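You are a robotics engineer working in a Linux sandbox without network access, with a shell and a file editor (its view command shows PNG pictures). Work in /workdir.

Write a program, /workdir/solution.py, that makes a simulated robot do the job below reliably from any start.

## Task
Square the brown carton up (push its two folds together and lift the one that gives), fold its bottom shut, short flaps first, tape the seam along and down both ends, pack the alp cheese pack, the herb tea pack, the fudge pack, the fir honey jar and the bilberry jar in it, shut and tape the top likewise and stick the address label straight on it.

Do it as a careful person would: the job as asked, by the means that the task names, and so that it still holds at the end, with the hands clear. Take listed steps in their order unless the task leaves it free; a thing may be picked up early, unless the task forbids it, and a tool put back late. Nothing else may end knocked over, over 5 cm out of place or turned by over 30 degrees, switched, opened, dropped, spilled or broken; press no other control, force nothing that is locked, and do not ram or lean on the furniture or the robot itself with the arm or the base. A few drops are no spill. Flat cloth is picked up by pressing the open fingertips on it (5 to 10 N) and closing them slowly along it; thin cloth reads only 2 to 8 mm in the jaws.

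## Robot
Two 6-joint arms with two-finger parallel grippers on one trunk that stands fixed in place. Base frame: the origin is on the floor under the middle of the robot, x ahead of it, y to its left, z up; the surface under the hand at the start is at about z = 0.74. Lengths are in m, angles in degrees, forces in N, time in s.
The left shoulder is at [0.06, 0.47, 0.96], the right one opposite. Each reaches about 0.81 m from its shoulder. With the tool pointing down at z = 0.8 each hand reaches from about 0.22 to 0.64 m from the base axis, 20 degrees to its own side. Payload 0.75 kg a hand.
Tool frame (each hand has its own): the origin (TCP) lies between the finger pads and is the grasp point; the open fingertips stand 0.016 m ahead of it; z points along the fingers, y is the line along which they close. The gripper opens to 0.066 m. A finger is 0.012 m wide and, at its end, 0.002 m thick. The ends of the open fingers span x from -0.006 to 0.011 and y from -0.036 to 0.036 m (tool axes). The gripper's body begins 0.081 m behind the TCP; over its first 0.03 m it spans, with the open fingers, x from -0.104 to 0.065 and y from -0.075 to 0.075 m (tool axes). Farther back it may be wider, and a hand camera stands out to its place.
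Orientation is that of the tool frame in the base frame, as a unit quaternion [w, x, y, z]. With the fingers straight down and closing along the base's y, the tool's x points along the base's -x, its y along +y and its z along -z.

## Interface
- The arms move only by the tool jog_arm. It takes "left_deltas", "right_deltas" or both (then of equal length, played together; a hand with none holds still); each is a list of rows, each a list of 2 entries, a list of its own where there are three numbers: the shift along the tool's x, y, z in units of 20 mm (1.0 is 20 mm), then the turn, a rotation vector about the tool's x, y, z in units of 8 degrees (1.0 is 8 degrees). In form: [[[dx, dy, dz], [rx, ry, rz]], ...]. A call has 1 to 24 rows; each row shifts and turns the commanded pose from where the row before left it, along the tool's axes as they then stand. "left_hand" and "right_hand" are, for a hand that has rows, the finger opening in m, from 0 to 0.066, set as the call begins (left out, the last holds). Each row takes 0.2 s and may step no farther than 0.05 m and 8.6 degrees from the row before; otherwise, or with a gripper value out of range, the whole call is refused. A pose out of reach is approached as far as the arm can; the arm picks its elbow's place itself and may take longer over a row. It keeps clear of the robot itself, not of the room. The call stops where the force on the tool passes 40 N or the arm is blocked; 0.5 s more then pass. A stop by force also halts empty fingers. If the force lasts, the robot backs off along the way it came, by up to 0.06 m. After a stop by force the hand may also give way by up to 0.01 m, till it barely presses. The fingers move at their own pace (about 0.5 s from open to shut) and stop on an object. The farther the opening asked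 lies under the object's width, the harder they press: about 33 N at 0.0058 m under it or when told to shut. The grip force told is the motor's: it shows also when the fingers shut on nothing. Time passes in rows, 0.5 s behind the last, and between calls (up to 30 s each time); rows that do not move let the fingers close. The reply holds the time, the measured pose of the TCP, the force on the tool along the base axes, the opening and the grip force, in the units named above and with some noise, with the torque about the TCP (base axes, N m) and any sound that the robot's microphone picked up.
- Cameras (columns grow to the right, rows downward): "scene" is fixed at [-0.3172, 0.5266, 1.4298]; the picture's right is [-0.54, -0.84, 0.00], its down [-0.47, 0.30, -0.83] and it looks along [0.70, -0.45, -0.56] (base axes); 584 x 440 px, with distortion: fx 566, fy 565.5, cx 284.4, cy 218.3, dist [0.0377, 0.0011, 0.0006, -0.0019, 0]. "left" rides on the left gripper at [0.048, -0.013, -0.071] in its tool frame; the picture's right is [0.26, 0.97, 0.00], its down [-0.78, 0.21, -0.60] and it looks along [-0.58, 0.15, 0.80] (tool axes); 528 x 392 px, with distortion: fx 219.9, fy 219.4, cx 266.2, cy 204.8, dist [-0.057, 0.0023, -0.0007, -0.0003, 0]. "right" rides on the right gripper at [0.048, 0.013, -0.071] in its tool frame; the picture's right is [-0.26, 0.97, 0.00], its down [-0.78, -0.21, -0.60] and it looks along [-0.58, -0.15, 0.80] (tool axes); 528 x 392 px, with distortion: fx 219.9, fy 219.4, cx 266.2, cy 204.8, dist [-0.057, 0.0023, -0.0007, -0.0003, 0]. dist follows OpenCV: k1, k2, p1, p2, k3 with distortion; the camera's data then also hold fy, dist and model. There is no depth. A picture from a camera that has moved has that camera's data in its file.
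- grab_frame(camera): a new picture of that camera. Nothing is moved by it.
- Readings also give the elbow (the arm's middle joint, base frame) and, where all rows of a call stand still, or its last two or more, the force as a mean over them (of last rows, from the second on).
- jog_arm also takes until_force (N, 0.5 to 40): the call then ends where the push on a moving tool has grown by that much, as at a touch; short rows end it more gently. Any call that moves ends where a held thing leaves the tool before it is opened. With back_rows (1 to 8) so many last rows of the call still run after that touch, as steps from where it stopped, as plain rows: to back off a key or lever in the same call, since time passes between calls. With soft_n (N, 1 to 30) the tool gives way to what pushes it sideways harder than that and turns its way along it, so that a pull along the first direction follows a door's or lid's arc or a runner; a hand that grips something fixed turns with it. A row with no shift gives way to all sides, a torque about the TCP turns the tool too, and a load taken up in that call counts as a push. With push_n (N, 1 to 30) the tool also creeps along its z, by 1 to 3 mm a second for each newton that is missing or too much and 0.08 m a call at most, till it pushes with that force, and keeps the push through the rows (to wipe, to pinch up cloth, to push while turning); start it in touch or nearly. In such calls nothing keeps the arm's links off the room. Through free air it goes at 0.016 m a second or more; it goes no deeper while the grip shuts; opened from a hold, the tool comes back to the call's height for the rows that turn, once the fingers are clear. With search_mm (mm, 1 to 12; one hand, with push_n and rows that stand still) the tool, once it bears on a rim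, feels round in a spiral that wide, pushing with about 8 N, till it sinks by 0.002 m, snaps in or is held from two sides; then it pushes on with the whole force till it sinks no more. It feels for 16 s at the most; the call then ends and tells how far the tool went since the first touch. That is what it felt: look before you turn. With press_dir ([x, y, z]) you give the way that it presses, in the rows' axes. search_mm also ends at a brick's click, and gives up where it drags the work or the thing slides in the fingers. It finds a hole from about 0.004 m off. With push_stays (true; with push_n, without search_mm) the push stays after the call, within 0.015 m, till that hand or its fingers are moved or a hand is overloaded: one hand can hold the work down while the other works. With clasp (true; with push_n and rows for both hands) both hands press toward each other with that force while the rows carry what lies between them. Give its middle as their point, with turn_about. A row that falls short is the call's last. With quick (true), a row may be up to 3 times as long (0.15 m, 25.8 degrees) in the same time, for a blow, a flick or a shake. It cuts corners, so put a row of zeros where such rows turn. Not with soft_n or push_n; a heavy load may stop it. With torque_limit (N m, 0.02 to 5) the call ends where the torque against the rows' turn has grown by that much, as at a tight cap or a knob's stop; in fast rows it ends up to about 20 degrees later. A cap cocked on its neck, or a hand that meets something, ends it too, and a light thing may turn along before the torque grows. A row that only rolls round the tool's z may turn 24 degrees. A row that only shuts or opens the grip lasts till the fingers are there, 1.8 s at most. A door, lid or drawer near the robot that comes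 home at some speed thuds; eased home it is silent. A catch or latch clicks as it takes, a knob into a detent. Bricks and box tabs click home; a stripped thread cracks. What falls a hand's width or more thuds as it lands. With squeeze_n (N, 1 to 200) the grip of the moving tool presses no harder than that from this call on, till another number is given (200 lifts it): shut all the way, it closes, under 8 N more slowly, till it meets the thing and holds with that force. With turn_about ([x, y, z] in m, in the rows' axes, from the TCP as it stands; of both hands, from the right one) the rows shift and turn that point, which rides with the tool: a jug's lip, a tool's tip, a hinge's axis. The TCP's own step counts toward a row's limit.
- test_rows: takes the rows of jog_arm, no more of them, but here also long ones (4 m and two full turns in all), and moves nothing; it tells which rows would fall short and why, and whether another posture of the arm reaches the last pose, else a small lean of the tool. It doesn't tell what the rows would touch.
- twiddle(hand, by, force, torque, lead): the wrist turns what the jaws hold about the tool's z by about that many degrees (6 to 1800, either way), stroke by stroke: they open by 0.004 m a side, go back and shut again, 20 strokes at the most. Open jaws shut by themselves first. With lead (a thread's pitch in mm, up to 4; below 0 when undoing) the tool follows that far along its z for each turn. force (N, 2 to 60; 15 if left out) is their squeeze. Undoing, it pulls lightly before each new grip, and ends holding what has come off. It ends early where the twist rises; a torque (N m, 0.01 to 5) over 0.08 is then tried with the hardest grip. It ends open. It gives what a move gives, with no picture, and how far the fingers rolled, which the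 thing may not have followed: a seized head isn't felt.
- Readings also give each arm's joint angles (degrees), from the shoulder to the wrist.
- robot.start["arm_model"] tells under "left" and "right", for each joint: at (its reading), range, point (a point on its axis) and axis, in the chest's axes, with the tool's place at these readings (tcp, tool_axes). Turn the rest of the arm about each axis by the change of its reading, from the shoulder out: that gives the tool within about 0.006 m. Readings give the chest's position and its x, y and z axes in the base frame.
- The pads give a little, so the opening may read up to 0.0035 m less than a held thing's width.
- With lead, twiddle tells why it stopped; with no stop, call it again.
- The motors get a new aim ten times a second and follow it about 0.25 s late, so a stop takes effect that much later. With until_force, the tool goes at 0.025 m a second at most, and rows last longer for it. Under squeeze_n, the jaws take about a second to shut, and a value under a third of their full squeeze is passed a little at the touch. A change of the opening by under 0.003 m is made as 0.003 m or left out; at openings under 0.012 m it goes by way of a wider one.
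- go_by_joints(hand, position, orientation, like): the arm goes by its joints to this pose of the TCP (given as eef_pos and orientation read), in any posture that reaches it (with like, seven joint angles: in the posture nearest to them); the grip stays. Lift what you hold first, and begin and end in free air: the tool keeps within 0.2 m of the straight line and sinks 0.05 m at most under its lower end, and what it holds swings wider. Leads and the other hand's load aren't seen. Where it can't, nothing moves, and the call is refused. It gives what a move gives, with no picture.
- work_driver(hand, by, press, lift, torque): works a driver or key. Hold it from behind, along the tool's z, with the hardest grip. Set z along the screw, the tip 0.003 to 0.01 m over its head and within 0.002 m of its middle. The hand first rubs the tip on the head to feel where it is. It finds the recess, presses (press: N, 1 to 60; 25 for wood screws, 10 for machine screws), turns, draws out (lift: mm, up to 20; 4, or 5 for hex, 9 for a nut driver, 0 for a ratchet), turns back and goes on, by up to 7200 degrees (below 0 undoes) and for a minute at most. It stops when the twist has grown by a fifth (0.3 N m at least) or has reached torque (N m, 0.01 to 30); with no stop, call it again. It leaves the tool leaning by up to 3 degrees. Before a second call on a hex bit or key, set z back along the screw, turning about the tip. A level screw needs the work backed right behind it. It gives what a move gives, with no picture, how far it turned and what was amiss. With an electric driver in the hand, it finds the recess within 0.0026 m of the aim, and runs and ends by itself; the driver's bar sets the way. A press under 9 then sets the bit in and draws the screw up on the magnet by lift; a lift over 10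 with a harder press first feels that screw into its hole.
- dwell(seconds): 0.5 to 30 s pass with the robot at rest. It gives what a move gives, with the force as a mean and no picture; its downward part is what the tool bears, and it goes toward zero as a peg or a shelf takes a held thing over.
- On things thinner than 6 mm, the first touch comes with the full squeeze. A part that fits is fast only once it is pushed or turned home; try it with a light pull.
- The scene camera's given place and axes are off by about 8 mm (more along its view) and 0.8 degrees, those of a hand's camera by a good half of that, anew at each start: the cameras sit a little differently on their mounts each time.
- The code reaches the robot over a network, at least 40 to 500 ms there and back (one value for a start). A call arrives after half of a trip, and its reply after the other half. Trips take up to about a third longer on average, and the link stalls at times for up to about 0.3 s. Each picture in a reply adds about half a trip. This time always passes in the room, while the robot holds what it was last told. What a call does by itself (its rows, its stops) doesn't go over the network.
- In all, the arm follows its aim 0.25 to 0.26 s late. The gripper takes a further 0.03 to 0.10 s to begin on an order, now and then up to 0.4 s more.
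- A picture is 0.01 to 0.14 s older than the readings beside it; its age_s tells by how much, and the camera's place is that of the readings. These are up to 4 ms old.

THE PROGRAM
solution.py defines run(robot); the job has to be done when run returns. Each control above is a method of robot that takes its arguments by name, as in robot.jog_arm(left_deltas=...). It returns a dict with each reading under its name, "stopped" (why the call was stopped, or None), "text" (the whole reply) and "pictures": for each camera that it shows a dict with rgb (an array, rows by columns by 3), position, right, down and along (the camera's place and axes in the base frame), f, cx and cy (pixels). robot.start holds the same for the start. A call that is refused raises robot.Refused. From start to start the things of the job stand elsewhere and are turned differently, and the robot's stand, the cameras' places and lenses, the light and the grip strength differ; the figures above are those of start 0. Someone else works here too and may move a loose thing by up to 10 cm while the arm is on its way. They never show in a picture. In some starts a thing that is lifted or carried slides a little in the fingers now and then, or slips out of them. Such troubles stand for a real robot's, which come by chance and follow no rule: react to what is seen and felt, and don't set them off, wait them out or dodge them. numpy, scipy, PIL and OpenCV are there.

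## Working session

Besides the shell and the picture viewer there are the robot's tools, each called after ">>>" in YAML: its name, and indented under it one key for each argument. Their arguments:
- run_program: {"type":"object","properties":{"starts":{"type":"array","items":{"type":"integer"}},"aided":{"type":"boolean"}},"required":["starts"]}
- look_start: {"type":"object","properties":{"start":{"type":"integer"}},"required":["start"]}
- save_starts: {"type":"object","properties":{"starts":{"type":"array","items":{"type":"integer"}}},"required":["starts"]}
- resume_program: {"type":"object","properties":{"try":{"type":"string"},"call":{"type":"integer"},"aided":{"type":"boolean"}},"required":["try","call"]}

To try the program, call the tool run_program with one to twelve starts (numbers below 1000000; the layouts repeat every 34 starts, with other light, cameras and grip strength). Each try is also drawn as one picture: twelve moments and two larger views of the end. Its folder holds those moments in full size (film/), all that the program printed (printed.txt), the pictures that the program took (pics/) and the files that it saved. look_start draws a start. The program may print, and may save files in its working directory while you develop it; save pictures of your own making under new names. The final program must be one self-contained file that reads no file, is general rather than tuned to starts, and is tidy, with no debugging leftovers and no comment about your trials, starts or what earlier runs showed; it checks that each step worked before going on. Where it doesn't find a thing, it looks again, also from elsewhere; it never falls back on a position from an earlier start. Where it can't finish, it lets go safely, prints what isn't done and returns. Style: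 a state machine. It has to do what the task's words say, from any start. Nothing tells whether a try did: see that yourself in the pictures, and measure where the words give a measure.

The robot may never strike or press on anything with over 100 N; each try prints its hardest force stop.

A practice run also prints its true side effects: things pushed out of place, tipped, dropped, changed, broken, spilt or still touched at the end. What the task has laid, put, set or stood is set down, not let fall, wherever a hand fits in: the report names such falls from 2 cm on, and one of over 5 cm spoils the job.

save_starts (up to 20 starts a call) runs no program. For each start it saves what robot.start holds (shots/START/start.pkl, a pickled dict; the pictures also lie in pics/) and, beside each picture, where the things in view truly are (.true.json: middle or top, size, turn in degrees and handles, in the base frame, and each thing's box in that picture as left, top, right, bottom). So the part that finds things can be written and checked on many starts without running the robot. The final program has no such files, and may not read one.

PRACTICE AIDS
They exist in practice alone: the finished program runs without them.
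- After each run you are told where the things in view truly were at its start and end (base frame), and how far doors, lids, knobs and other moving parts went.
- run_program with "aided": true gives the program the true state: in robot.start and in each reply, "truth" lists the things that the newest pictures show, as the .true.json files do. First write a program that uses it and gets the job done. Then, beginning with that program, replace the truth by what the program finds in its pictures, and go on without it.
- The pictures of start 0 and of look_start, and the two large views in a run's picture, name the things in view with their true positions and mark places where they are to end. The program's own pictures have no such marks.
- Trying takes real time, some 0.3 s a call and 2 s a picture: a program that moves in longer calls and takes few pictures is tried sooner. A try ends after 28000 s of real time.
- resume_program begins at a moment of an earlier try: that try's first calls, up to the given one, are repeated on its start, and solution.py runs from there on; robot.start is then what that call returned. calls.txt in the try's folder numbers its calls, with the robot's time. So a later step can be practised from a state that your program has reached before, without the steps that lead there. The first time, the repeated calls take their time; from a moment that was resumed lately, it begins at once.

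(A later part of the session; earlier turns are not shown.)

```bash
cd /workdir && cat src/p5_setup.py src/p9_job.py
```

```text
# ---------------------------------------------------------------- setting the carton up

PLATE = 0.18                # how far the robot's base plate reaches over the table
STANDING, SITTING = HINGES[1] + FLAP, 0.058     # the height of the carton's middle, on open flaps and on shut ones
BOTTOM_PLACE, TOP_PLACE = vec(0.355, -0.05, 153), vec(0.365, 0.005, 155)
ROLLS = (0, 180)
FLAP_GRIPS = list(itertools.product(range(-60, 61, 12), ROLLS))
LEG = 0.054                 # how far the tape runs down either end
WALL = END + ROLLER_RADIUS  # where the roller runs along an end
GUN_WEIGHT = 5
GUN_DROOP = 48              # the gun turns in the jaws by its own weight, till its handle meets the palm
GUN_BALLS = vec((0, 0, 0.014, 0.016), (0, 0, 0.044, 0.016), (-0.03, 0.015, 0.029, 0.033), (-0.065, 0.03, 0.029, 0.033),
                *[(*(ROLL + 0.025 * heading(a))[:2], 0.029, 0.037) for a in (0, 90, 180, 270)],
                (-0.17, 0.035, 0.015, 0.02), (-0.17, 0.06, 0.015, 0.02))


def left_fold(flat, shear):
    """Where the left fold is pushed to as the walls rise, which keeps the right one within reach."""
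    return FOLD - np.interp(shear, (54, 64, 84), (0, 0.25, 1)) * np.clip(flat[1, 3] + 0.095, 0, 0.095)


def left_at_fold(flat, shear, fold, along, lean, swing, roll):
    """The shut hand's fingertips push the left fold, and the wall just above it once that is steep."""
    axes = leaning(np.interp(shear, (30, 70), (lean, 42)), 90 + swing) @ spin(Z, roll)
    up = np.interp(shear, (42, 54, 74), (0, 0.007, 0.012))
    return flat @ at_tip(vec(along, fold + 0.002 + 0.4 * up - up * cos(shear), up), axes)


def right_at_fold(flat, shear, fold, along, swing, late_swing, roll):
    """The open hand's outer finger bears on the right fold, in the notch that opens between its two walls."""
    axes = leaning(np.interp(shear, (20, 75), (15, 38)), np.interp(shear, (30, 90), (swing, late_swing)) - 90)
    edge = vec(along, fold - 0.24 - 0.17 * cos(shear), 0.004 + 0.17 * sin(shear))
    return flat @ at_tip(edge + OPEN / 2 * axes[:, 1] * np.sign(axes[2, 1]), axes @ spin(Z, roll))


def fold_ways(flat):
    """For either hand: its way while the carton is squared as a function of its options, those, and its opening."""
    stages = [(shear, left_fold(flat, shear)) for shear in (2, 30, 54, 64, 84, 110, 137)]
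    return [(lambda *option: [left_at_fold(flat, *stage, *option) for stage in [(2, FOLD + 0.008)] + stages[:-2]],
             list(itertools.product((0, -0.025, 0.025), (35, 26, 18), (0, -20, 20), ROLLS)), 0),
            (lambda *option: [right_at_fold(flat, *stage, *option) for stage in [(0, FOLD - 0.008)] + stages],
             list(itertools.product((0, -0.018, 0.018), (0, -15, 15, -28), (0, -20), ROLLS)), OPEN)]


def carrying(frames, slant, roll):
    """The left hand before the carton's flap at +y, then on it as the carton goes through some frames."""
    grip = pose((0, HALF_WIDTH, HINGES[1] + 0.072), spin(Y, slant) @ axes_from(-Z, Y) @ spin(Z, roll))
    return [frames[0] @ grip @ pose(-0.05 * Z)] + [frame @ grip for frame in frames]


def standing_up(start, goal):
    """The frames through which the lying carton is turned onto its end."""
    yaw, turn = azimuth(-start[:3, 2]), azimuth(-goal[:3, 1]) - azimuth(-start[:3, 2])
    stages = [(0, 0, 0, 0), (15, 0.1, 0, 0.01), (28, 0.2, 0.07, 0.02), (40, 0.3, 0.15, 0.03), (53, 0.42, 0.3, 0.04),
              (65, 0.55, 0.45, 0.05), (85, 0.8, 0.8, 0.045), (90, 1, 1, 0.035), (90, 1, 1, 0)]
    return [pose((*(start[:2, 3] + moved * (goal - start)[:2, 3]), TABLE + lift + STANDING * sin(pitch) + SIDE * cos(pitch)),
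                 spin(Z, yaw + turned * turn) @ spin(Y, pitch) @ LYING) for pitch, moved, turned, lift in stages]


def squared(flat, opened=2):
    """The frame in which the carton comes to lie as it is squared."""
    centre = carry(flat, (FOLD - 0.12 + left_fold(flat, 90) - left_fold(flat, opened)) * Y)
    return lying((*centre[:2], azimuth(flat[:3, 0])), 90)


def outline(low, high, frame):
    """Points round the foot of a cuboid."""
    sides = np.linspace(vec(*low[:2]), vec(*high[:2]), 15)
    points = [(x, y) for x in sides[:, 0] for y in sides[[0, -1], 1]] + [(x, y) for x in sides[[0, -1], 0] for y in sides[:, 1]]
    return carry(frame, np.c_[points, np.full(len(points), 0.005)])


def flat_outline(place):
    return outline((-STANDING, -FOLD), (STANDING, FOLD), on_table(*place))


def room(points, blocks):
    return min(block.distance(points).min() for block in blocks)


def effort(move):
    """The trouble of moving a thing over the table."""
    return 0.5 * move.any() + 8 * np.linalg.norm(move * (1, 1, 0.003))


def intrusion(gun):
    """How far the tape gun reaches into the room in which the carton is worked on and turned."""
    return max(0.16 - room(vec((0.37, -0.01, TABLE + 0.005)), gun.blocks), 0)


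def gun_grip(place, roll=180):
    return on_table(*place) @ pose((-0.196, 0.0345, 0.025), spin(Z, roll) @ DOWN)


def gun_in_hand(droop=GUN_DROOP, shift=(0, 0, 0)):
    grip = np.linalg.inv(on_table(0, 0, 0)) @ gun_grip((0, 0, 0))
    return pose(vec(0.002, 0, 0.006) + shift, spin(Y, -droop)) @ np.linalg.inv(grip)


def roller_at(along, up, tilt):
    """The gun's frame in the carton's, with its roller over the seam, up above the top, and its handle tilted ahead."""
    return pose((along, 0, TOP + up), spin(Y, tilt) @ np.column_stack([-Z, -X, Y])) @ pose(-ROLLER)


def wrist_flex(tilt):
    """How far the roller runs beside where the motors tell, as the loaded wrist gives."""
    return np.interp(tilt, (0, 50, 58, 63), (0.001, 0.004, 0.006, 0.012))


def footprint(frame):
    return outline((-END, -SIDE), (END, SIDE), on_table(*frame[:2, 3], azimuth(frame[:3, 0])))


class SetUp(Cell):
    """The steps that turn the flat carton into a box that stands with its bottom up."""

    gun_home = None         # where the tape gun is to be put back
    gun_slipped = False     # whether it has fallen from the hand since it was last seen
    upright = False         # whether the carton has been turned over onto its taped bottom

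    def squaring_cost(self, arm, place, blocks):
        way, options, gap = fold_ways(on_table(*place))[self.arms.index(arm)]
        return self.rate(arm, [way(*option) for option in options], blocks, gap=gap)[0].min()

    def squaring_place(self):
        """The nearest place for the flat carton at which it can be squared, once the tape gun is out of the way."""
        raised = vec(*itertools.product((-STANDING, STANDING), (-0.19, 0.23), (0.09,)))
        blocks, but_gun = self.blocks(carton=False), self.blocks(self.gun, carton=False)
        moves = vec(*itertools.product(np.arange(-6, 15, 2) / 100, np.arange(-4, 5) / 100, range(-32, 33, 8)))
        best, least, wanted = self.flat, np.inf, min(room(flat_outline(self.flat), blocks) - 0.002, 0.004)
        goal = self.work_place()

        def standing_cost(place):
            frames = standing_up(squared(on_table(*place)), goal)
            return 3 * self.rate(self.left, [carrying(frames, *grip) for grip in FLAP_GRIPS], [], gap=0.04)[0].min()

        for move in sorted(moves, key=effort):
            place = self.flat + move
            corners = carry(on_table(*place), raised)
            if effort(move) > least:
                break
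            if (corners[:, 0].min() > PLATE + 0.012 and place[0] > self.edge + 0.06 and abs(place[2]) < 32
                    and room(corners, self.fixed) > 0.005
                    and all(room(flat_outline(self.flat + share * move), but_gun) > wanted for share in (1, 0.5))):
                cost = (effort(move) + 30 * max(wanted - room(flat_outline(place), blocks), 0)
                        + sum(self.squaring_cost(arm, place, but_gun) for arm in self.arms) + standing_cost(place))
                if cost < least:
                    best, least = place, cost
        return best

    def gun_place(self, hindrance=lambda gun: 0):
        """The nearest place for the tape gun at which it can be taken for taping and is not much in the way."""
        others = self.blocks(self.gun)
        moves = vec(*itertools.product(np.arange(-8, 9, 2) / 100, np.arange(-8, 9) / 100, range(-40, 41, 8)))
        best, least = self.gun.place, np.inf
        for move in sorted(moves, key=effort):
            if effort(move) > least:
                break
            gun = replace(self.gun, place=self.gun.moved(move))
            foot = placed(gun.frame, GUN)[:, 0] * (1, 1, 0) + (TABLE + 0.005) * Z
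            if not self.in_reach(gun.place) or move.any() and (
                    room(np.vstack([foot, carry(gun.frame, [0.015 * X])]), others) < 0.012
                    or foot[:, 0].min() < max(PLATE + 0.01, self.edge - 0.03)):
                continue
            cost = effort(move) + 25 * intrusion(gun) + hindrance(gun)
            if cost < least:
                best, least = gun.place, cost
        return best

    def in_reach(self, gun_place):
        """Whether the wrist turns far enough to take the tape gun there as it is held for taping."""
        q, margin = self.right.joints(gun_grip(gun_place))
        return margin > 3 and q[5] < 0

    def home_near(self, place):
        """Where to put the tape gun back: as near to a place as the wrist and the carton allow."""
        gun = replace(self.gun, place=place)
        aside = min(intrusion(gun), 0.022)
        homes = [gun.moved(vec(0, -aside, turn)) for turn in sorted(range(-24, 25, 2), key=abs)]
        return next(filter(self.in_reach, homes), place)

    def find_gun(self):
        """Looks at the tape gun. Where somebody else has moved it, its home moves along."""
        last = self.gun.block.frame[:2, 3]
        self.find_thing(self.gun, 0.26, self.right)
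        moved = self.gun.block.frame[:2, 3] - last
        if np.linalg.norm(moved) > 0.035 and not self.gun_slipped:
            self.gun_home = self.home_near(self.gun_home + (*moved, 0))
        self.gun_slipped = False

    def shift_gun(self, place):
        if (place != self.gun.place).any():
            self.take_gun(0)
            self.body.move({self.right: gun_grip(place, 0)}, step=0.008, turn=2.5)
            self.gun.place = place
            self.leave_gun()
            self.find_gun()

    def take_gun(self, roll):
        gun = self.gun
        self.approach({self.right: gun_grip(gun.place, roll)}, {self.right: 0.055}, {self.right: 0.09 * Z},
                      lambda: self.confirm_thing(gun))
        self.body.grip(self.right, 0, squeeze_n=200)
        if not self.holds_gun():
            raise Trouble("the tape gun's handle is not in the hand")

    def holds_gun(self):
        return 0.013 < self.body.opening(self.right) < 0.027

    def leave_gun(self):
        self.body.grip(self.right, 0.055)
        self.body.move({self.right: shifted(self.right.target, 0.09 * Z)})

    def drag_flat(self, place):
        """Presses the open fingertips on the flat carton and draws it to a place."""
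        starts, ends = {}, {}
        for arm in self.arms:
            def way(along, across, roll):
                hand = at_tip(vec(along, -across * arm.mirror, 0.017), spin(Z, roll) @ DOWN)
                return [on_table(*at) @ hand for at in (self.flat, place + 0.12 * (place - self.flat))]

            options = itertools.product((0.02, -0.03, -0.09), (0.11, 0.15), (0, -60 * arm.mirror))
            starts[arm], ends[arm] = way(*self.choose(arm, way, options, self.blocks(carton=False),
                                                      lambda along, *_: 3 * abs(along), gap=0.04))
        self.approach(starts, {arm: 0.04 for arm in self.arms}, {arm: 0.05 * Z for arm in self.arms}, self.confirm_carton)
        gone = self.body.feel({arm: -Z for arm in self.arms}, 0.02)
        self.body.stay(*self.arms, push={arm: -10 * Z for arm in self.arms})
        self.body.move({arm: shifted(ends[arm], gone[arm]) for arm in self.arms}, step=0.006, turn=1.5)
        self.body.move({arm: shifted(arm.where, 0.05 * Z) for arm in self.arms}, push={arm: 0 * Z for arm in self.arms})
        self.flat = place

    def make_room(self):
        """Shifts the tape gun and the flat carton where they would be in the way of squaring."""
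        if self.gun_home is None:
            self.gun_home = self.home_near(self.gun.place)
        self.find_gun()
        self.find_lying()
        if self.carton:
            return
        place, others = self.squaring_place(), self.blocks(self.gun, carton=False)

        def hindrance(gun):
            if room(flat_outline(place), gun.blocks) < 0.01 and (gun.place != self.gun.place).any():
                return np.inf
            return self.squaring_cost(self.right, place, gun.blocks + others) - free

        free = self.squaring_cost(self.right, place, others)
        self.shift_gun(self.gun_place(hindrance))
        for _ in range(2):
            if not self.carton and np.any(np.abs(place - self.flat) > (0.009, 0.009, 4)):
                self.drag_flat(place)
                self.find_lying()

    def square(self):
        """Pushes the folds together and lifts the right one till the walls stand, then sets their creases."""
        body, left, right = self.body, self.left, self.right
        opened = self.carton.shear if self.carton else 2
        if opened > 72:
            return
        flat, blocks, options = on_table(*self.flat), self.blocks(carton=False), {}
        for arm, (way, choices, gap) in zip(self.arms, fold_ways(flat)):
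            liked = np.r_[options.get(left, choices[0])[0], choices[0][1:3]]
            options[arm] = self.choose(arm, way, choices, blocks,
                                       lambda *option: np.abs(option[:3] - liked) @ (12, 0.01, 0.005), gap=gap)
        inward = {arm: arm.mirror * flat[:3, 1] for arm in self.arms}
        errors = {arm: 0 * Z for arm in self.arms}
        say(options.values())

        def hands(shear, out=0.0, up=(0, 0)):
            fold = FOLD + left_fold(flat, shear) - left_fold(flat, opened)
            return {arm: shifted(way(flat, shear, fold, *options[arm]), errors[arm] - out * inward[arm] + lift * Z)
                    for arm, way, lift in zip(self.arms, (left_at_fold, right_at_fold), up)}

        def squeeze(force, shear=0):
            return {left: (force + 2 * (shear > 54)) * inward[left] - 2 * Z,
                    right: force * (cos(0.41 * shear) * inward[right] - sin(0.41 * shear) * Z)}

        def touch(higher):
            body.move(hands(opened, 0.008, (0, higher)), step=0.004, rest=2, push=squeeze(0))
            body.trim(right)
            body.move(hands(opened, 0, (0, higher)), rows=3, push=squeeze(1, opened))
            body.stay(left, right, rows=3, rest=2, push=squeeze(7 if opened < 15 else 3, opened))
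            ahead = {arm: (arm.where - arm.target)[:3, 3] @ inward[arm] for arm in self.arms}
            say('ahead', *ahead.values(), right.tip)
            if opened < 15 and sum(ahead.values()) > 0.01:
                raise Trouble("a finger missed its fold")
            for arm in self.arms:
                errors[arm] += np.clip(ahead[arm], -0.008, 0.008) * inward[arm]

        def gives(higher):
            touch(higher)
            body.move(hands(opened, 0, (0, higher + 0.01)), step=0.004, push=squeeze(9))
            body.stay(left, right, rows=2, rest=2, push=squeeze(14))
            for shear, force in (15, 12), (30, 8):
                body.move(hands(shear), step=0.012, rest=2, push=squeeze(force, shear))
            lag = sum((arm.target - arm.where)[:3, 3] @ inward[arm] for arm in self.arms)
            say('lag', round(lag, 4), wall())
            if lag < -0.014:
                raise Trouble("a finger slipped off its fold")
            if lag > 0.007:
                body.move(hands(opened), step=0.012, push=squeeze(5))
                body.move(hands(opened, 0.008), rows=3, push=squeeze(0))
            return lag <= 0.007

        starts = hands(opened, 0.008, (0.003, -0.007 if opened == 2 else 0))
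        self.approach(starts, {left: 0, right: OPEN}, {arm: -0.07 * starts[arm][:3, 2] for arm in self.arms},
                      self.confirm_carton, 0.012)
        if opened == 2:
            for arm, gone in body.feel({left: -Z, right: -Z}, 0.016).items():
                errors[arm] += gone + 0.003 * Z
            say('table', *errors.values())
            if max(errors[left][2], errors[right][2]) > 0.0055:
                raise Trouble("a finger came down on the carton")
        if opened >= 15:
            touch(-0.006)
        elif not any(gives(higher) for higher in np.roll((-0.002, -0.005, 0, -0.003), -self.attempt)[:2]):
            raise Trouble("the folds do not give")
        for shear, force in (42, 6), (54, 4), (64, 4), (74, 3), (84, 3):
            if shear > opened:
                body.move(hands(shear), step=0.012, rest=0, push=squeeze(force, shear))
        body.stay(left, right, rows=3, push={left: 0 * Z, right: inward[right] - 6 * Z})
        body.move({left: [shifted(left.target, up * Z - out * inward[left])
                          for out, up in ((0.018, -0.008), (0.022, -0.004), (0.03, 0.05))]}, step=0.01)
        self.carton = Carton(squared(flat, opened))
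        self.travel({left: RESTING})
        self.bend_walls(lambda shear: hands(shear)[right], 84, 137, 24)

    def bend_walls(self, hand, start, extreme, hold):
        """Leads the top corner on past square and keeps it there for some rows, while the creases take a set."""
        self.body.move({self.right: [hand(shear) for shear in np.linspace(start, extreme, 5)[1:]]}, step=0.012,
                       rest=hold, push={self.right: -6 * Z})
        back = [shifted(hand(90 + share * (extreme - 90)), up * Z)
                for share, up in ((0.68, 0.001), (0.35, 0.003), (0.05, 0.012), (-0.15, 0.04))]
        self.body.move({self.right: back}, step=0.015, push={self.right: 0 * Z})

    def true_up(self):
        """Bends the walls again, one way or the other, till they stand square by themselves."""
        right = self.right
        for hold in 40, 80, 0:
            self.find_lying()
            opened, flat = self.carton.shear if self.carton else 0, on_table(*self.flat)
            if opened < 72:
                raise Trouble("the walls have sunk back", then="make_room")
            if abs(opened - 92) < (3.5 if hold else 6):
                return
            if not hold:
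                raise Trouble("the walls do not stay square")
            extreme = 137 if opened < 90 else 50

            def hand(shear, *option):
                return right_at_fold(flat, shear, FOLD + 0.008, *option) @ pose(-0.003 * Z)

            option = self.choose(right, lambda *option: [hand(shear, *option) for shear in np.linspace(opened, extreme, 4)],
                                 fold_ways(flat)[1][1], self.blocks(carton=False), lambda along, *_: 20 * abs(along), gap=OPEN)
            self.travel({self.left: RESTING})
            self.approach({right: shifted(hand(opened, *option), 0.005 * Z)}, {right: OPEN}, {right: 0.04 * Z}, self.confirm_carton)
            self.body.move({right: hand(opened, *option)}, rows=4, push={right: -6 * Z})
            self.bend_walls(lambda shear: hand(shear, *option), opened, extreme, hold)
            self.carton.shear = 90

    def taping_costs(self, frames):
        """How hard it is for the right arm to tape a carton in each of some frames."""
        stages = [(-WALL - 0.04, -0.02, 0), (-WALL, -LEG, -3), (0, 0.012, 15), (0.152, 0.012, 58), (WALL, -0.012, 63),
                  (WALL, -LEG, 63), (WALL + 0.04, -0.01, 40), (WALL + 0.02, 0.05, 25)]
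        guns = np.array(frames)[:, None] @ np.array([shifted(roller_at(*stage), -1.8 * wrist_flex(stage[2]) * Y) for stage in stages])
        margins = self.right.joints((guns @ np.linalg.inv(gun_in_hand())).reshape(-1, 4, 4))[1].reshape(len(guns), -1).min(1)
        balls = GUN_BALLS[:, :3] @ np.swapaxes(guns[..., :3, :3], -1, -2) + guns[..., None, :3, 3]
        clear = np.min([(block.distance(balls) - GUN_BALLS[:, 3]).min((1, 2))
                        for block in self.blocks(self.gun, carton=False) + ROBOT_BLOCKS], 0)
        return np.maximum(1 - margins / 10, 0) ** 2 + np.maximum(1 - clear / 0.015, 0) ** 2

    def work_place(self):
        """The frame in which the carton is to stand: near the middle, clear of everything and easy to tape."""
        wanted, height = (TOP_PLACE, SITTING) if self.upright else (BOTTOM_PLACE, STANDING)
        blocks = self.blocks(self.gun, carton=False) + self.gun.blocks
        if self.upright:
            blocks += replace(self.gun, place=self.gun_home).blocks
        places = vec(*itertools.product(np.arange(33, 44) / 100, np.arange(-10, 9) / 100, range(140, 165, 5)))
        frames = [on_table(*place) @ pose(height * Z) for place in places]
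        crowding = [max(1 - room(footprint(frame), blocks) / 0.035, 0) for frame in frames]
        return frames[np.argmin(self.taping_costs(frames) + np.square(crowding) + 60 * np.maximum(self.edge + 0.08 - places[:, 0], 0)
                                + np.linalg.norm((places - wanted) * (6, 4, 0.015), axis=1))]

    def carry_carton(self, frames):
        """Takes the carton by its flap at +y, leads it through some frames and sets it down in the last of them."""
        body, left = self.body, self.left
        self.travel({self.right: RESTING})
        poses = carrying(frames, *self.choose(left, lambda *grip: carrying(frames, *grip), FLAP_GRIPS, self.blocks(carton=False),
                                              lambda slant, _: abs(slant) / 100, gap=0.04, other=self.right.balls(RESTING)))
        self.approach({left: poses[1]}, {left: 0.04}, {left: (poses[0] - poses[1])[:3, 3]}, self.confirm_carton)
        body.grip(left, 0, squeeze_n=200)
        if not 0.0005 < body.opening(left) < 0.006:
            raise Trouble("the flap is not in the hand")
        try:
            body.move({left: poses[2:4]}, step=0.015, turn=4, rest=0, push={left: 1.5 * Z})
            body.move({left: poses[4:-1]}, step=0.015, turn=4, rest=3)
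        finally:
            self.carton.frame = frames[np.argmin(np.linalg.norm(np.array(poses[1:])[:, :3, 3] - left.where[:3, 3], axis=1))]
        body.move({left: shifted(poses[-1], 0.003 * Z)}, step=0.006, rest=2, push={left: 0 * Z})
        body.grip(left, 0.03)
        body.move({left: shifted(left.target @ pose(-0.06 * Z), 0.02 * Z)}, step=0.015)

    def stand_up(self):
        """Takes the lying carton by its uppermost bottom flap and stands it on its other end."""
        goal = self.work_place()
        self.carry_carton(standing_up(self.carton.frame, goal))
        self.carton = Carton(goal, self.carton.shear)
        self.inspect(0.025)

    def find_fallen(self):
        """After a mishap, finds out how the carton has come to rest, and names the state to go on with."""
        centre, seam = self.carton.frame[:2, 3], azimuth(self.carton.frame[:3, 0])
        guesses = [("true_up", Carton(lying((*centre, self.flat[2] + turn), 90))) for turn in (0, 60)]
        guesses += [("fold_short_flaps", Carton(on_table(*centre, yaw) @ pose(STANDING * Z))) for yaw in (seam, 140)]
        state, self.carton = self.likeliest(guesses)
        if state == "true_up":
            self.flat = flat_of(self.carton)
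        return state


# ---------------------------------------------------------------- the state machine

# Each state is a method, which may name the state to go on with. Otherwise the next one in this table follows.
STATES = {
    "survey": "find the things on the table",
    "gather": "bring the goods within easy reach",
    "make_room": "make room for squaring",
    "square": "square the carton up",
    "true_up": "make its walls stay square",
    "stand_up": "stand it on end",
    "fold_short_flaps": "fold the short flaps",
    "fold_long_flaps": "fold the long flaps",
    "place_for_taping": "place the carton for taping",
    "fetch_gun": "take up the tape gun",
    "tape": "tape the seam",
    "return_gun": "put the tape gun back",
    "check_tape": "check the tape",
    "turn_over": "turn the carton over",
    "align": "place it for packing",
    "splay": "open its top",
    "pick": "take up the goods",
    "put": "pack the goods",
    "peel_label": "peel the label off",
    "stick_label": "stick the label on",
    "press_label": "press the label down",
    "rest": "take the hands clear",
}
# After trouble a state is tried again, but after these the carton has to be sought first.
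RECOVERIES = {"square": "make_room", "stand_up": "find_fallen", "turn_over": "find_turned"}
TRIES = 4


class Job(Label):
    def __init__(self, robot):
        super().__init__(robot)
        self.state = self.task = "survey"
        self.failures = Counter()

    def step(self):
        """Runs one state. After trouble the hands withdraw, and the robot looks afresh and tries again."""
        order = [*STATES, "done"]
        stage = self.state, self.upright, self.packed
        self.task, self.attempt = self.state if self.state in STATES else self.task, self.failures[stage]
        try:
            self.state = getattr(self, self.state)() or order[order.index(self.state) + 1]
        except (Trouble, self.robot.Refused) as trouble:
            print(f"While trying to {STATES[self.task]}: {trouble}.")
            say('TROUBLE', [(f.name, f.lineno) for f in traceback.extract_tb(trouble.__traceback__)][1:4])
            self.failures[stage] += 1
            self.withdraw()
            if self.failures[stage] >= TRIES:
                self.state = "give_up"
            else:
                self.state = getattr(trouble, "then", None) or RECOVERIES.get(self.state, self.state)

    def withdraw(self):
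        """Notes what has left the hands, lets go of all that they aren't meant to hold, and backs them off."""
        body = self.body
        if self.taken and not self.holds_thing():
            self.lose_thing()
        if self.held is not None and not self.holds_gun():
            self.lose_gun()
        for arm in self.arms:
            gaps = {} if len(arm.load) or arm.gap > 0.02 else {arm: min(body.opening(arm) + 0.015, OPEN)}
            close = arm.clearance(arm.read + arm.offsets, self.blocks())[0] < 0.05
            for back, up in vec((0.04, 0.04), (0, 0.05), (0.04, 0), (0, 0)) * close:
                goal = shifted(arm.where, up * Z) @ pose(-back * Z)
                with suppress(Trouble, self.robot.Refused):
                    body.move({arm: arm.where}, rows=2, rest=2, push={arm: 0 * Z}, gaps=gaps)
                    body.move({arm: goal}, step=0.012)
                    break

    def rest(self):
        self.travel({arm: RESTING for arm in self.arms}, {arm: OPEN for arm in self.arms if not len(arm.load)})

    def give_up(self):
        """Puts down what the hands hold, takes them clear and tells what is left."""
        for needed, action in ((self.taken, self.put_aside), (self.held is not None, self.return_gun),
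                               (self.pinch, self.return_label), (True, self.rest)):
            if needed:
                with suppress(Trouble, self.robot.Refused):
                    action()
        end = "top" if self.upright else "bottom"
        print(f"Giving up at the carton's {end}, with {self.packed} of {len(self.goods)} goods packed. "
              f"Not done: {STATES[self.task]}, and all that follows it.")
        return "done"
```

```bash
cd /workdir && cat src/p6_shut.py src/dev.py
```

```text
# ---------------------------------------------------------------- shutting and taping

FLAP_OPTIONS = list(itertools.product((0, -0.025, 0.025), (-0.1, 0.1, 0.35, 0.65), (-0.25, 0, 0.25, 0.5, 0.8), range(0, 360, 45)))
SHORT_DOWN = 81             # from this angle on a short flap lets the long ones pass over it
SHORT_LOW = 62              # from this one on it can be held down for them
LONG_OVER = 35              # from this angle on a long flap keeps the short ones down
LONG_DOWN = 45              # from this angle on the open hand comes down on both long flaps
SPRUNG = 52                 # where the long flaps spring back to
SHUT = vec(89, SPRUNG, 89, SPRUNG), np.full(4, 90.0)        # the flaps before and after they are taped
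TAPE_COURSE = {"far end": (np.linspace(vec(-END, 0, TOP - 0.016), vec(-END, 0, TOP - 0.036), 4), -X),
               "seam": (np.linspace(vec(-0.108, 0, TOP), vec(0.108, 0, TOP), 19), Z),
               "near end": (np.linspace(vec(END, 0, TOP - 0.016), vec(END, 0, TOP - 0.036), 4), X)}


def fingertip_on(point, normal, axes):
    """The pose in which the shut fingertips just touch a board whose middle plane passes through a point."""
    return at_tip(point + (BOARD / 2 + np.abs(normal @ axes[:, :2]) @ (0.006, 0.002)) * normal, axes)


def long_stages(first, last):
    return [(angle, np.interp(angle, (-40, 0), (0.075, 0.055))) for angle in np.linspace(first - 4, last, 10)]


def push_side(stages):
    """1 where a flap is pushed from outside, -1 where it is pushed from inside."""
    return 1 if stages[-1][0] >= stages[0][0] else -1


def flap_dislike(along, out, aside, roll):
    return 4 * abs(along) + 0.5 * np.hypot(out, aside) + 0.3 * (roll % 90 > 0)


def wedge(across, aside, roll):
    """The open hand in the carton's frame, one fingertip on the far short flap, the other finger's back on the near one."""
    axes = axes_from(-Z - 0.58 * X + aside * Y, X - 0.58 * Z)
    return at_tip(vec(-0.051, across, HINGES[0] - 0.005) + OPEN / 2 * axes[:, 1], axes @ spin(Z, roll))


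def gun_turns():
    """The poses in which the tape gun is turned before it is tilted. Tipped past upright, it would swing in the jaws."""
    return [pose((0.42, -0.33, 1.06), gun_grip((0, 0, yaw))[:3, :3]) for yaw in (-60, -118)]


def stripe_contrast(view, frame, points, normal):
    """How much the hue differs from that on either side, at points on a face of the carton. NaN where they don't show."""
    across = vec(-0.042, -0.011, 0.011, 0.042) + vec(-0.008, 0, 0.008)[:, None]
    spots = carry(frame, points[:, None, None] + across[..., None] * Y)
    pixels, tones = view.pixels(within(view.frame(), spots)), view.tones()
    hues = np.stack([view.sample(tones[..., k], pixels) for k in (0, 1)], -1)
    facing = unit(view.frame()[:3, 3] - spots[:, 1, 1]) @ frame[:3, :3] @ normal > 0.3
    contrast = np.linalg.norm(hues[:, :, 1:3] - hues[:, :, ::3].mean(2, keepdims=True), axis=-1).min(2).max(1)
    return np.where(facing & (view.sample(view.open, pixels) > 0.9).all((1, 2)), contrast, np.nan)


class Shut(SetUp):
    """The steps that fold the flaps at the carton's upper end and tape them down."""

    swerve = 0.0            # how far beside the seam the roller is aimed, so that it runs on it

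    def ways_to_push(self, arm, flap, stages):
        """The ranked ways for a hand to push a flap through stages: its angles, each with the radius that is pushed."""
        def way(*option):
            hands = self.finger_way(arm, flap, stages, *option)
            return [shifted(hands[0], 0.04 * Z), *hands, shifted(hands[4], 0.05 * Z)]

        others = [block for k, block in enumerate(self.carton.panel_blocks[:8]) if k % 4 != flap]
        return self.ranked(arm, way, FLAP_OPTIONS, self.blocks(carton=False) + others, flap_dislike, gap=0)

    def push_flaps(self, pushes, force, hold, chosen=None):
        """Pushes two facing flaps at once, so that the pushes cancel, and holds them while their creases set.

        pushes holds the flap and its stages for each hand.
        """
        body = self.body

        def away(arm, stage):
            flap, stages = pushes[arm]
            return push_side(stages) * self.carton.normal(flap, stages[stage][0])

        chosen = chosen or self.choose_pair(*(self.ways_to_push(arm, *pushes[arm]) for arm in self.arms), (0, 0),
                                            lambda left, right: 25 * abs(left[0] - right[0]))
        ways = {arm: self.finger_way(arm, *pushes[arm], *option) for arm, option in chosen.items()}
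        self.approach({arm: shifted(way[0], 0.015 * away(arm, 0)) for arm, way in ways.items()},
                      dict.fromkeys(ways, 0), dict.fromkeys(ways, 0.04 * Z), self.confirm_carton)
        body.move({arm: way[:-2] for arm, way in ways.items()}, step=0.01, rest=0)
        body.move({arm: way[-2:] for arm, way in ways.items()}, step=0.01, rest=hold,
                  push={arm: -force * away(arm, -1) for arm in ways})
        say('held', true_box(), [((a.where - a.target)[:3, 3] * 1000).round() for a in self.arms])
        body.move({arm: way[-2:3:-1] for arm, way in ways.items()}, step=0.015, rest=0, push=dict.fromkeys(ways, 0 * Z))
        body.move({arm: shifted(arm.target, 0.05 * Z + 0.01 * away(arm, 4)) for arm in ways})

    def finger_way(self, arm, flap, stages, along, out, aside, roll):
        """The shut hand behind a flap at each stage, leaning outward and toward its own shoulder."""
        carton, side = self.carton, push_side(stages)
        outward, crease = carton.outward(flap), carton.outward(flap + 1)
        crease = crease * np.sign(crease @ (arm.shoulder - carton.frame[:3, 3]))

        def axes(angle):
            lean = out * np.interp(angle, (90, 140), (1, 0.6)) * outward + aside * np.interp(angle, (20, 95), (1, flap % 2)) * crease
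            return axes_from(-Z - lean, carton.outward(roll / 90))

        return [fingertip_on(carton.on_flap(flap, angle, radius, along), side * carton.normal(flap, angle), axes(angle))
                for angle, radius in stages]

    def fold_short_flaps(self):
        """Folds them in far past level, since they spring back by two fifths. The goods limit that at the top."""
        self.measure_flaps(0, 2)
        for deepest in (137, 141) if self.upright else (155, 158):
            angles = self.carton.upper[::2]
            if min(angles) >= (SHORT_LOW if self.upright else SHORT_DOWN):
                return
            stages = [(angle, np.interp(angle, (-20, 10, 90, 115), (0.075, 0.06, 0.06, 0.042)))
                      for angle in np.linspace(min(angles) - 6, deepest, 10)]
            self.push_flaps({self.left: (0, stages), self.right: (2, stages)}, 2, 22)
            self.carton.upper[::2], self.carton.shear = 0.56 * deepest, 90
            self.measure_flaps(0, 2)
        if min(self.carton.upper[::2]) < SHORT_LOW:
            raise Trouble("the short flaps don't stay down")

    def tuck(self):
        """Holds both short flaps down with the open left hand while the right one brings a long flap over them."""
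        body, left, right = self.body, self.left, self.right
        frame, stages = self.carton.frame, long_stages(self.carton.upper[1], 84)

        def way(*option):
            return [shifted(frame @ wedge(*option), up * Z) for up in [0.07] + [0] * (len(stages) + 1)]

        blocks = self.blocks(carton=False) + [replace(self.carton, upper=self.carton.upper - 15).panel_blocks[k] for k in (0, 3, 7)]
        wedges = self.ranked(left, way, itertools.product((-0.033, -0.024), (-0.1, 0.05, 0.2, 0.35), ROLLS), blocks, gap=OPEN)
        chosen = self.choose_pair(wedges, self.ways_to_push(right, 1, stages), (OPEN, 0))
        self.approach({left: way(*chosen[left])[1]}, {left: OPEN}, {left: 0.07 * Z}, self.confirm_carton, 0.008)
        body.stay(left, rows=2, push={left: -3 * Z})
        self.carton.upper[::2] = 95
        self.push_flaps({right: (1, stages)}, 2, 10, {right: chosen[right]})
        body.move({left: shifted(left.target, 0.08 * Z)}, step=0.012, push={left: 0 * Z})
        self.carton.upper[:3] = 87, 48, 87

    def push_long_flaps(self):
        """Folds both at once. Where one is ahead, the empty carton would give way, so that hand only backs its wall."""
        least, flaps = min(self.carton.upper[1::2]), {self.left: 3, self.right: 1}
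        folded = [flap for flap in (1, 3) if self.upright or self.carton.upper[flap] < least + 12]
        self.push_flaps({arm: (flap, long_stages(least, 91) if flap in folded else [(0, -0.012)] * 10)
                         for arm, flap in flaps.items()}, 7 if len(folded) == 2 else 2, 12)
        self.carton.upper[folded] = SPRUNG

    def fold_long_flaps(self):
        self.measure_flaps(1, 3)
        if max(self.carton.upper[1::2]) < LONG_OVER and (self.attempt or min(self.carton.upper[::2]) < SHORT_DOWN):
            self.tuck()
            self.measure_flaps(1, 3)
            if self.carton.upper[1] < LONG_OVER:
                raise Trouble("the long flap does not stay over the short ones", then="fold_short_flaps")
        for _ in range(3):
            if min(self.carton.upper[1::2]) < LONG_DOWN:
                self.push_long_flaps()
                self.measure_flaps(1, 3)
            if max(self.carton.upper[1::2]) < LONG_OVER:
                break
        if min(self.carton.upper[1::2]) < LONG_DOWN:
            raise Trouble("the long flaps don't stay down")
        self.carton.upper[::2] = 89

    def hold_gun(self, held):
        """Notes how the tape gun sits in the right hand, or that it has left it."""
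        self.held = held
        self.right.hold(*() if held is None else (held, GUN_BALLS, GUN_WEIGHT, 96))
        self.right.push_point = FINGERTIP * Z if held is None else carry(held, ROLLER)

    def lose_gun(self):
        """Notes that the tape gun has slipped out of the hand, to be sought below it."""
        frame = self.right.where @ self.held
        self.gun.place = vec(*frame[:2, 3], azimuth(frame[:3, 0]))
        self.gun_slipped = True
        self.loose.append(self.gun)
        self.hold_gun(None)

    def gun_arc(self):
        """The hand's way up from the lying tape gun, round its nose while that still rests on the table."""
        arc = [shifted(gun_grip(self.gun.place), ahead * heading(self.gun.place[2]) + up * Z)
               for ahead, up in ((0, 0), (0.003, 0.03), (0.02, 0.09), (0.05, 0.15), (0.05, 0.25))]
        return arc[:2] + [self.right.drawn_in(hand) for hand in arc[2:]]

    def fetch_gun(self):
        """Lifts the tape gun in a light grip, so that it swings nose down, and then grips it hard."""
        if self.held is None:
            self.find_gun()
            if not self.in_reach(self.gun.place):
                self.shift_gun(self.gun_place())
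            self.take_gun(180)
            self.loose.remove(self.gun)
            self.hold_gun(gun_in_hand())
            self.body.move({self.right: self.gun_arc()[1:-1]}, step=0.015, rest=0, squeeze_n=14)
        self.body.move({self.right: self.gun_arc()[-1]}, step=0.015, rest=5)
        self.body.move({self.right: gun_turns()}, step=0.02, rest=0, squeeze_n=200)

    def return_gun(self):
        if self.held is None:
            return
        if self.upright:
            self.gun.place = self.gun_home
        right, arc = self.right, self.gun_arc()
        self.travel({right: gun_turns()[-1]})
        self.body.move({right: [gun_turns()[0], arc[-1]]}, step=0.02, rest=0)
        self.body.move({right: arc[-2::-1]}, step=0.01, rest=3)
        self.hold_gun(None)
        self.loose.append(self.gun)
        self.leave_gun()

    def check_tape(self):
        """Looks at the seam and at both ends. Tape that is missing or broken is laid afresh."""
        views = self.inspect(0.02, (1, 6, 1, 6), SHUT)
        frame = self.carton.frame
        for arm, flap in (self.left, 0), (self.right, 2):
            outward = self.carton.outward(flap)
            views += self.look(frame[:3, 3] + END * outward + 0.035 * Z, 0.21,
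                               {arm: azimuth(outward) - vec(48, 35, 20, 0)}, elevations=(28, 38))[:1]
        for name, (points, normal) in TAPE_COURSE.items():
            contrast = np.fmax.reduce([stripe_contrast(view, frame, points, normal) for view in views])
            say(name, (contrast * 100).round())
            if np.mean(contrast < 0.06) > 0.1:
                raise Trouble(f"there is not enough tape on the {name}", then="place_for_taping")
        return "peel_label" if self.upright else None

    def roller(self, along, up, tilt):
        """The right hand's pose for a stage of the roller."""
        aside = self.swerve - wrist_flex(tilt)
        return self.carton.frame @ shifted(roller_at(along, up, tilt), aside * Y) @ np.linalg.inv(self.held)

    def sight_gun(self):
        """Sees the tape gun and the carton together, so that the roller comes down right on the seam."""
        point, seam = carry(self.carton.frame, (-0.14, 0, 0.08)), azimuth(self.carton.frame[:3, 0])
        views = self.look(point, 0.3, {self.left: seam - vec(90, 75, 60)}, elevations=(40, 50, 60))
        views += self.look(point, 0.3, {self.left: seam - vec(20, 0, -15)}, elevations=(40, 50, 60))[:1]
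        self.find_carton(views, 0.006, 3, 1, (1, 4, 1, 4), SHUT if self.attempt else ())

        def held(values):
            return nudge(values[3:]) @ gun_in_hand(values[0], (values[1], 0, values[2]))

        result = fit(views, lambda values: placed(self.right.where @ held(values), GUN), "anything",
                     np.r_[GUN_DROOP, np.zeros(8)], (6, 0.012, 0.006, 0.002, 0.002, 0.002, 1, 1, 1), 0.03,
                     hiders=np.concatenate([self.carton.shape, self.hiders(self.gun)]))
        say('gun', result.values, round(result.support, 2), result.marks, true_gun(self))
        if result.support < 0.15:
            raise Trouble("the tape gun does not show in the hand")
        self.hold_gun(held(result.values))

    def sweep(self, stages):
        """The balls that the right arm fills as the roller goes through some stages."""
        centres, radii = self.right.balls(self.right.joints([self.roller(*stage) for stage in stages])[0])
        return centres.reshape(1, -1, 3), np.tile(radii, len(stages))

    def press_down(self, hands, gap, force, other):
        """The left hand comes down on the carton's top in the easiest of some poses, given in the carton's frame."""
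        left, frame = self.left, self.carton.frame
        goal = frame @ self.choose(left, lambda hand: [shifted(frame @ hand, 0.06 * Z), frame @ hand], zip(hands),
                                   self.blocks(carton=False), gap=gap, other=other)[0]
        self.approach({left: shifted(goal, 0.008 * Z)}, {left: gap}, {left: 0.06 * Z}, step=0.01)
        self.body.move({left: shifted(goal, 0.003 * Z)}, rows=4, rest=2, push={left: -force * Z})

    def lift_left(self):
        left = self.left
        self.body.move({left: shifted(left.where, 0.02 * Z) @ pose(-0.04 * Z)}, step=0.01, push={left: 0 * Z})

    def roll(self, stages, force, step=0.006, rest=1):
        """Leads the roller through stages (along, up, tilt), pushing along and up with the two forces given.

        Tells how far along and up it has got.
        """
        right, axes = self.right, self.carton.frame[:3, :3]
        self.body.move({right: [self.roller(*stage) for stage in stages]}, step=step, turn=3, rest=rest,
                       push={right: axes @ (force[0], 0, force[1])})
        along, aside, up = within(self.carton.frame, carry(right.where, right.push_point))
        self.swerve = np.clip(self.swerve - 0.5 * (aside + wrist_flex(stages[-1][2])), -0.015, 0.015)
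        heard = self.body.reply.get('heard'); self.snap('scene'); say(np.round(stages[-1], 3), true_gun(self), heard or '')
        return along, up - TOP

    def round_edge(self, stages, force, passed):
        """Moves the pressed roller on by small steps till it rolls round an edge."""
        for stage in stages:
            if passed(*self.roll([stage], force, rest=0)):
                return
        raise Trouble("the roller does not get round the carton's edge")

    def tape(self):
        """Holds the long flaps down and draws the tape up the far end, along the seam and down the near end."""
        if self.held is None:
            return "fetch_gun"
        self.swerve = 0.0
        self.travel({self.right: self.roller(-WALL - 0.04, -0.02, 0)})
        self.sight_gun()
        if self.taping_costs([self.carton.frame])[0] > 1.2:
            raise Trouble("the carton has got out of the tape gun's reach", then="return_gun")
        self.press_down([at_tip(vec(0.08, 0, TOP), axes_from(-Z - lean * X, Y) @ spin(Z, roll))
                         for lean in (0.55, 0.4) for roll in ROLLS], OPEN, 8, self.sweep([(-0.045, ROLLER_RADIUS, 8)]))
        try:
            self.lay_tape()
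        except Trouble:
            self.tear_off()
            raise
        self.lift_left()

    def tear_off(self):
        """Takes the tape gun up and away while the left hand still holds the carton, which cuts the tape."""
        right = self.right
        outward = unit((carry(right.where, right.push_point) - self.carton.frame[:3, 3]) * (1, 1, 0))
        self.body.move({right: [right.drawn_in(shifted(right.where, 0.015 * outward + up * Z)) for up in (0.015, 0.07, 0.13)]},
                       step=0.012, push={right: 0 * Z})

    def lay_tape(self):
        body, right, wall, top = self.body, self.right, WALL, ROLLER_RADIUS
        self.roll([(-wall - 0.012, -LEG - 0.004, -3)], (0, 0), 0.012)
        body.trim(right, tolerance=0.003)
        self.roll([(-wall, -LEG + 0.012, -3)], (6, 0), 0.003, 2)
        pressed, _ = self.roll([(-wall, -0.008, 0)], (6, 0))
        self.round_edge([(-wall + 1.5 * max(up - 0.008, 0), up, 0) for up in np.arange(-0.002, 0.03, 0.0025)], (6, 0),
                        lambda along, _: along > pressed + 0.01)
        self.carton.upper[:] = 90
        self.roll([(-0.075, top, 6)], (0, -8), 0.012)
        self.roll([(-0.04, top, 8)], (0, -8))
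        self.lift_left()
        self.press_down([at_tip(vec(0, -0.066, TOP), leaning(lean, toward) @ spin(Z, roll))
                         for lean, toward in ((42, -65), (48, -75)) for roll in ROLLS], 0, 5,
                        self.sweep([(-0.04, top, 8), (0.02, top, 20), (0.07, top, 32)]))
        for along, tilt in (0.02, 20), (0.07, 34):
            self.roll([(along, top, tilt)], (0, -8))
        _, level = self.roll([(0.115, top, 54)], (0, -7))
        self.round_edge([(along, top, 58) for along in np.arange(0.12, 0.165, 0.004)], (0, -6), lambda _, up: up < level - 0.01)
        for up in -0.012, -0.025, -0.04, -LEG:
            self.roll([(wall, up, 63)], (-5, 0), 0.005)
        self.roll([(wall + 0.012, -LEG, 63)], (0, 0), 0.004, 0)
        self.roll([(wall + 0.03, -0.04, 52), (wall + 0.04, -0.01, 40)], (0, 0), 0.008)
        self.roll([(wall + 0.035, 0.02, 32), (wall + 0.02, 0.05, 25), (wall - 0.01, 0.08, 20)], (0, 0), 0.012)

# ================================================================ development wrapper
import pickle, time, traceback, io, os
np.set_printoptions(precision=3, suppress=True, linewidth=200)
class Tap:
    def __init__(s, robot):
        s.robot, s.start, s.Refused, s.n, s.truth, s.shots, s.last, s.fresh = robot, robot.start, robot.Refused, 0, {}, [], robot.start, []
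        s.keep(robot.start)
    def keep(s, r):
        if 'truth' in r: s.fresh = r['truth']
        for t in r.get('truth') or []: s.truth[t['name']] = dict(t, n=s.n)
        if 'left_eef_pos' in r: s.last = r
    def __getattr__(s, name):
        f = getattr(s.robot, name)
        def call(**k):
            r = f(**k); s.n += 1; s.keep(r)
            if 'left_eef_pos' in r: LOG.append(dict(n=s.n, t=r['time'], truth=r.get('truth'), stopped=r['stopped'], heard=r.get('heard'), text=r['text'][:600] if any('reach' in x for x in r) else '', **{h: dict(pos=r[h+'_eef_pos'], quat=r[h+'_orientation'], q=r[h+'_joint angles'], F=r[h+'_contact_force'], gap=r[h+'_finger_gap'], aim=a.aim.copy(), off=a.offsets.copy(), push=a.push.copy()) for h, a in zip(('left','right'), BODY[0].arms)}))
            if r.get('heard') and VERBOSE: print('      heard', s.n, r['heard'])
            if name == 'grab_frame':
                b = BODY[0]
                s.shots.append(dict(n=s.n, cam=k['camera'], truth=r.get('truth'), read=[a.read.copy() for a in b.arms], gap=[b.opening(a) for a in b.arms], load=[a.load for a in b.arms], offsets=[a.offsets.copy() for a in b.arms]))
            return r
        return call
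class Dump(pickle.Pickler):
    def persistent_id(s, o):
        if isinstance(o, Tap): return 'tap'
        if isinstance(o, type) and globals().get(o.__name__) is o and o.__module__ == Tap.__module__: return o.__name__
class Load(pickle.Unpickler):
    def persistent_load(s, name): return TAP[0] if name == 'tap' else globals()[name]
TAP, BODY, LOG, VERBOSE = [], [], [], False
_init = Body.__init__
def _body(s, robot): BODY[:] = [s]; _init(s, robot)
Body.__init__ = _body
def run(robot):
    TAP[:] = [Tap(robot)]; t0 = time.time()
    try: main(TAP[0])
    except Exception as e: print('EXC', repr(e)[:300], [(f.name, f.lineno) for f in traceback.extract_tb(e.__traceback__)][2:])
    pickle.dump(TAP[0].shots, open('shots.pkl', 'wb')); pickle.dump(LOG, open('log.pkl', 'wb')); print(f'calls {TAP[0].n} real {time.time()-t0:.0f}s cpu {time.process_time():.0f}s'); print(' ' * 6000)

def say(*a): print(f'[{TAP[0].n} {BODY[0].reply["time"]:.0f}s]',' '.join(' '.join(map(str,a)).split()).replace('[ ','[').replace('. ',' ').replace('.]',']'))
def wall(): return ([t['now'] for t in TAP[0].fresh if t['name'] in('brown carton left wall','brown carton right wall')]+[None])[0]
def true_box():
    T={t['name'][13:]:t for t in TAP[0].fresh or [] if t['name'].startswith('brown carton')}
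    V={'back bottom flap':(-.056,0,.08675),'front bottom flap':(-.056,0,-.08675),'back top flap':(.056,0,.08675),'front top flap':(.056,0,-.08675),
       'left bottom flap':(-.052,.12175,0),'right bottom flap':(-.052,-.12175,0),'left top flap':(.052,.12175,0),'right top flap':(.052,-.12175,0)}
    a=[(V[k],T[k]['pivot']) for k in V if k in T]
    if len(a)<3: return 'unseen'
    m=np.array([x[0] for x in a]); w=np.array([x[1] for x in a]); R=Rotation.align_vectors(w-w.mean(0),m-m.mean(0))[0].as_matrix(); c=w.mean(0)-R@m.mean(0)
    ax=[t['axis'] for k,t in T.items() if k[:4] in('back','fron') and 'flap' in k]
    return f"{c} az {wrap(azimuth(vec(*ax[0]))-90,180)+90 if ax else 0:.0f} up {R[2,0]:.2f} "+' '.join(f"{k[0]}{k.split()[1][0].upper()}{t['now']:.0f}" for k,t in sorted(T.items()) if 'now' in t and abs(t['now'])>1.5)
_found=Carton.found
def found(s,views,*a):
    c,r=_found(s,views,*a); say('  box',c.frame[:3,3],f'az {wrap(azimuth(c.frame[:3,0])-90,180)+90:.0f} sh {c.shear:.0f}',c.upper.round(),f'sup {r.support:.2f}','| true',true_box())
    FITS.append(dict(n=TAP[0].n,k=len(views),frame=c.frame,shear=c.shear,upper=c.upper.copy(),lower=c.lower,before=(s.frame,s.shear,s.upper.copy()),args=a)); return c,r
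Carton.found=found; FITS=[]
_find=Thing.find
def find(s,views,*a):
    ok=_find(s,views,*a); t=TAP[0].truth.get(s.name if 'gun' not in s.name else 'red tape gun')
    if len(views)<10 or not ok: say('  thing',s.name,ok and s.place,ok and np.round(s.last,2),t and (t['centre'],t.get('yaw')))
    return ok
Thing.find=find
def drive(robot,resume=None,until='done',state=None,fix=None):
    if resume:
        robot.n=resume[1]; job=Load(open(f'/workdir/runs/{resume[0]}/snap_{resume[1]}.pkl','rb')).load(); BODY[:]=[job.body]
        for a in job.arms:
            for k,v in Arm(a.name).__dict__.items(): a.__dict__.setdefault(k,v)
        if state: job.state=state
        if fix: fix(job)
    else: job=Job(robot)
    try:
        while job.state not in(until,'done'):
            Dump(open(f'snap_{robot.n}.pkl','wb')).dump(job); say(job.state); job.step()
        Dump(open(f'snap_{robot.n}.pkl','wb')).dump(job); say('end')
    finally:
        pickle.dump(dict(fits=FITS,offsets=[a.offsets for a in job.arms],cams=[(c.correction,c.table_colour) for c in job.cameras.values()]),open('extra.pkl','wb'))
    return job
def true_carton(job):
    T={t['name'][13:]:t for t in TAP[0].fresh or [] if t['name'].startswith('brown carton')}
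    V={'back bottom flap':(-.056,0,.08675),'front bottom flap':(-.056,0,-.08675),'back top flap':(.056,0,.08675),'front top flap':(.056,0,-.08675),
       'left bottom flap':(-.052,.12175,0),'right bottom flap':(-.052,-.12175,0),'left top flap':(.052,.12175,0),'right top flap':(.052,-.12175,0)}
    P={'':(0,0,-.08675),'back wall':(0,0,.08675),'left wall':(0,.12175,0),'right wall':(0,-.12175,0)}
    a=[(V[k],T[k]['pivot']) for k in V if k in T]+[(P[k],T[k]['centre']) for k in P if k in T]
    if len(a)<3: return None
    m=np.array([x[0] for x in a]); w=np.array([x[1] for x in a]); R=Rotation.align_vectors(w-w.mean(0),m-m.mean(0))[0].as_matrix(); c=w.mean(0)-R@m.mean(0)
    x=R[:,1]*np.sign(R[:,1]@job.carton.frame[:3,0]); z=R[:,0]*np.sign(R[:,0]@job.carton.frame[:3,2])
    return pose(c,np.column_stack([x,np.cross(z,x),z]))
def true_gun_frame(job):
    t=[t for t in TAP[0].fresh or [] if t['name']=='red tape gun']
    if not t: return None
    t=t[0]; c=vec(*t['centre']); v=c-vec(*t['handles'][0]); y=-job.right.where[:3,1]
    R=Rotation.align_vectors([unit(v),y],[unit(vec(0.094,0.0163,0)),Y],weights=[10,1])[0].as_matrix()
    return pose(c-R@vec(-0.141,0.051,0.029),R)
def true_gun(job):
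    G,C=true_gun_frame(job),true_carton(job)
    if G is None or C is None: return 'unseen'
    b=within(job.carton.frame,carry(job.right.where@job.held,ROLLER))-TOP*Z
    fl=[round(t['now']) for t in TAP[0].fresh if 'flap' in t['name'] and t['name'][13:17] in('back','fron') and ('top' if job.upright else 'bottom') in t['name']]
    return f"true {((within(C,carry(G,ROLLER))-TOP*Z)*1000).round()} own {(b*1000).round()} box {(C[:3,3]*1000).round()} {azimuth(C[:3,0]):.0f} {min(fl+[99])} F {(job.body.force(job.right)@C[:3,:3]).round()} {(job.body.force(job.left)@C[:3,:3]).round()}"
def mark(job): Dump(open(f'snap_{TAP[0].n}.pkl','wb')).dump(job); say('mark')
def true_thing(job, thing):
    t=[t for t in (job.snap('left','right','scene') and 0 or TAP[0].truth.values()) if t['name']==thing.name and t['n']>TAP[0].n-3]; C=true_carton(job)
    if not t or C is None: return 'unseen'
    return f"{(within(C,vec(*t[0]['centre']))*1000).round()} yaw {wrap(t[0].get('yaw',0)-azimuth(C[:3,0]),180):.0f} box {(C[:3,3]*1000).round()} {azimuth(C[:3,0]):.0f} { {k:v for k,v in t[0].items() if k not in ('name','box','centre','yaw','n','size')} }"
def true_label(job):
    t=[t for t in TAP[0].fresh or [] if t['name']=='address label']; C=true_carton(job)
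    if C is None: C=job.carton.frame
    if not t: return 'unseen'
    return f"{((within(C,vec(*t[0]['centre']))-TOP*Z)*1000).round()} yaw {wrap(t[0].get('yaw',0)+90-azimuth(C[:3,0]),180):.0f} tilt {t[0].get('tilt')} {t[0].get('foot_top_z')}"
```

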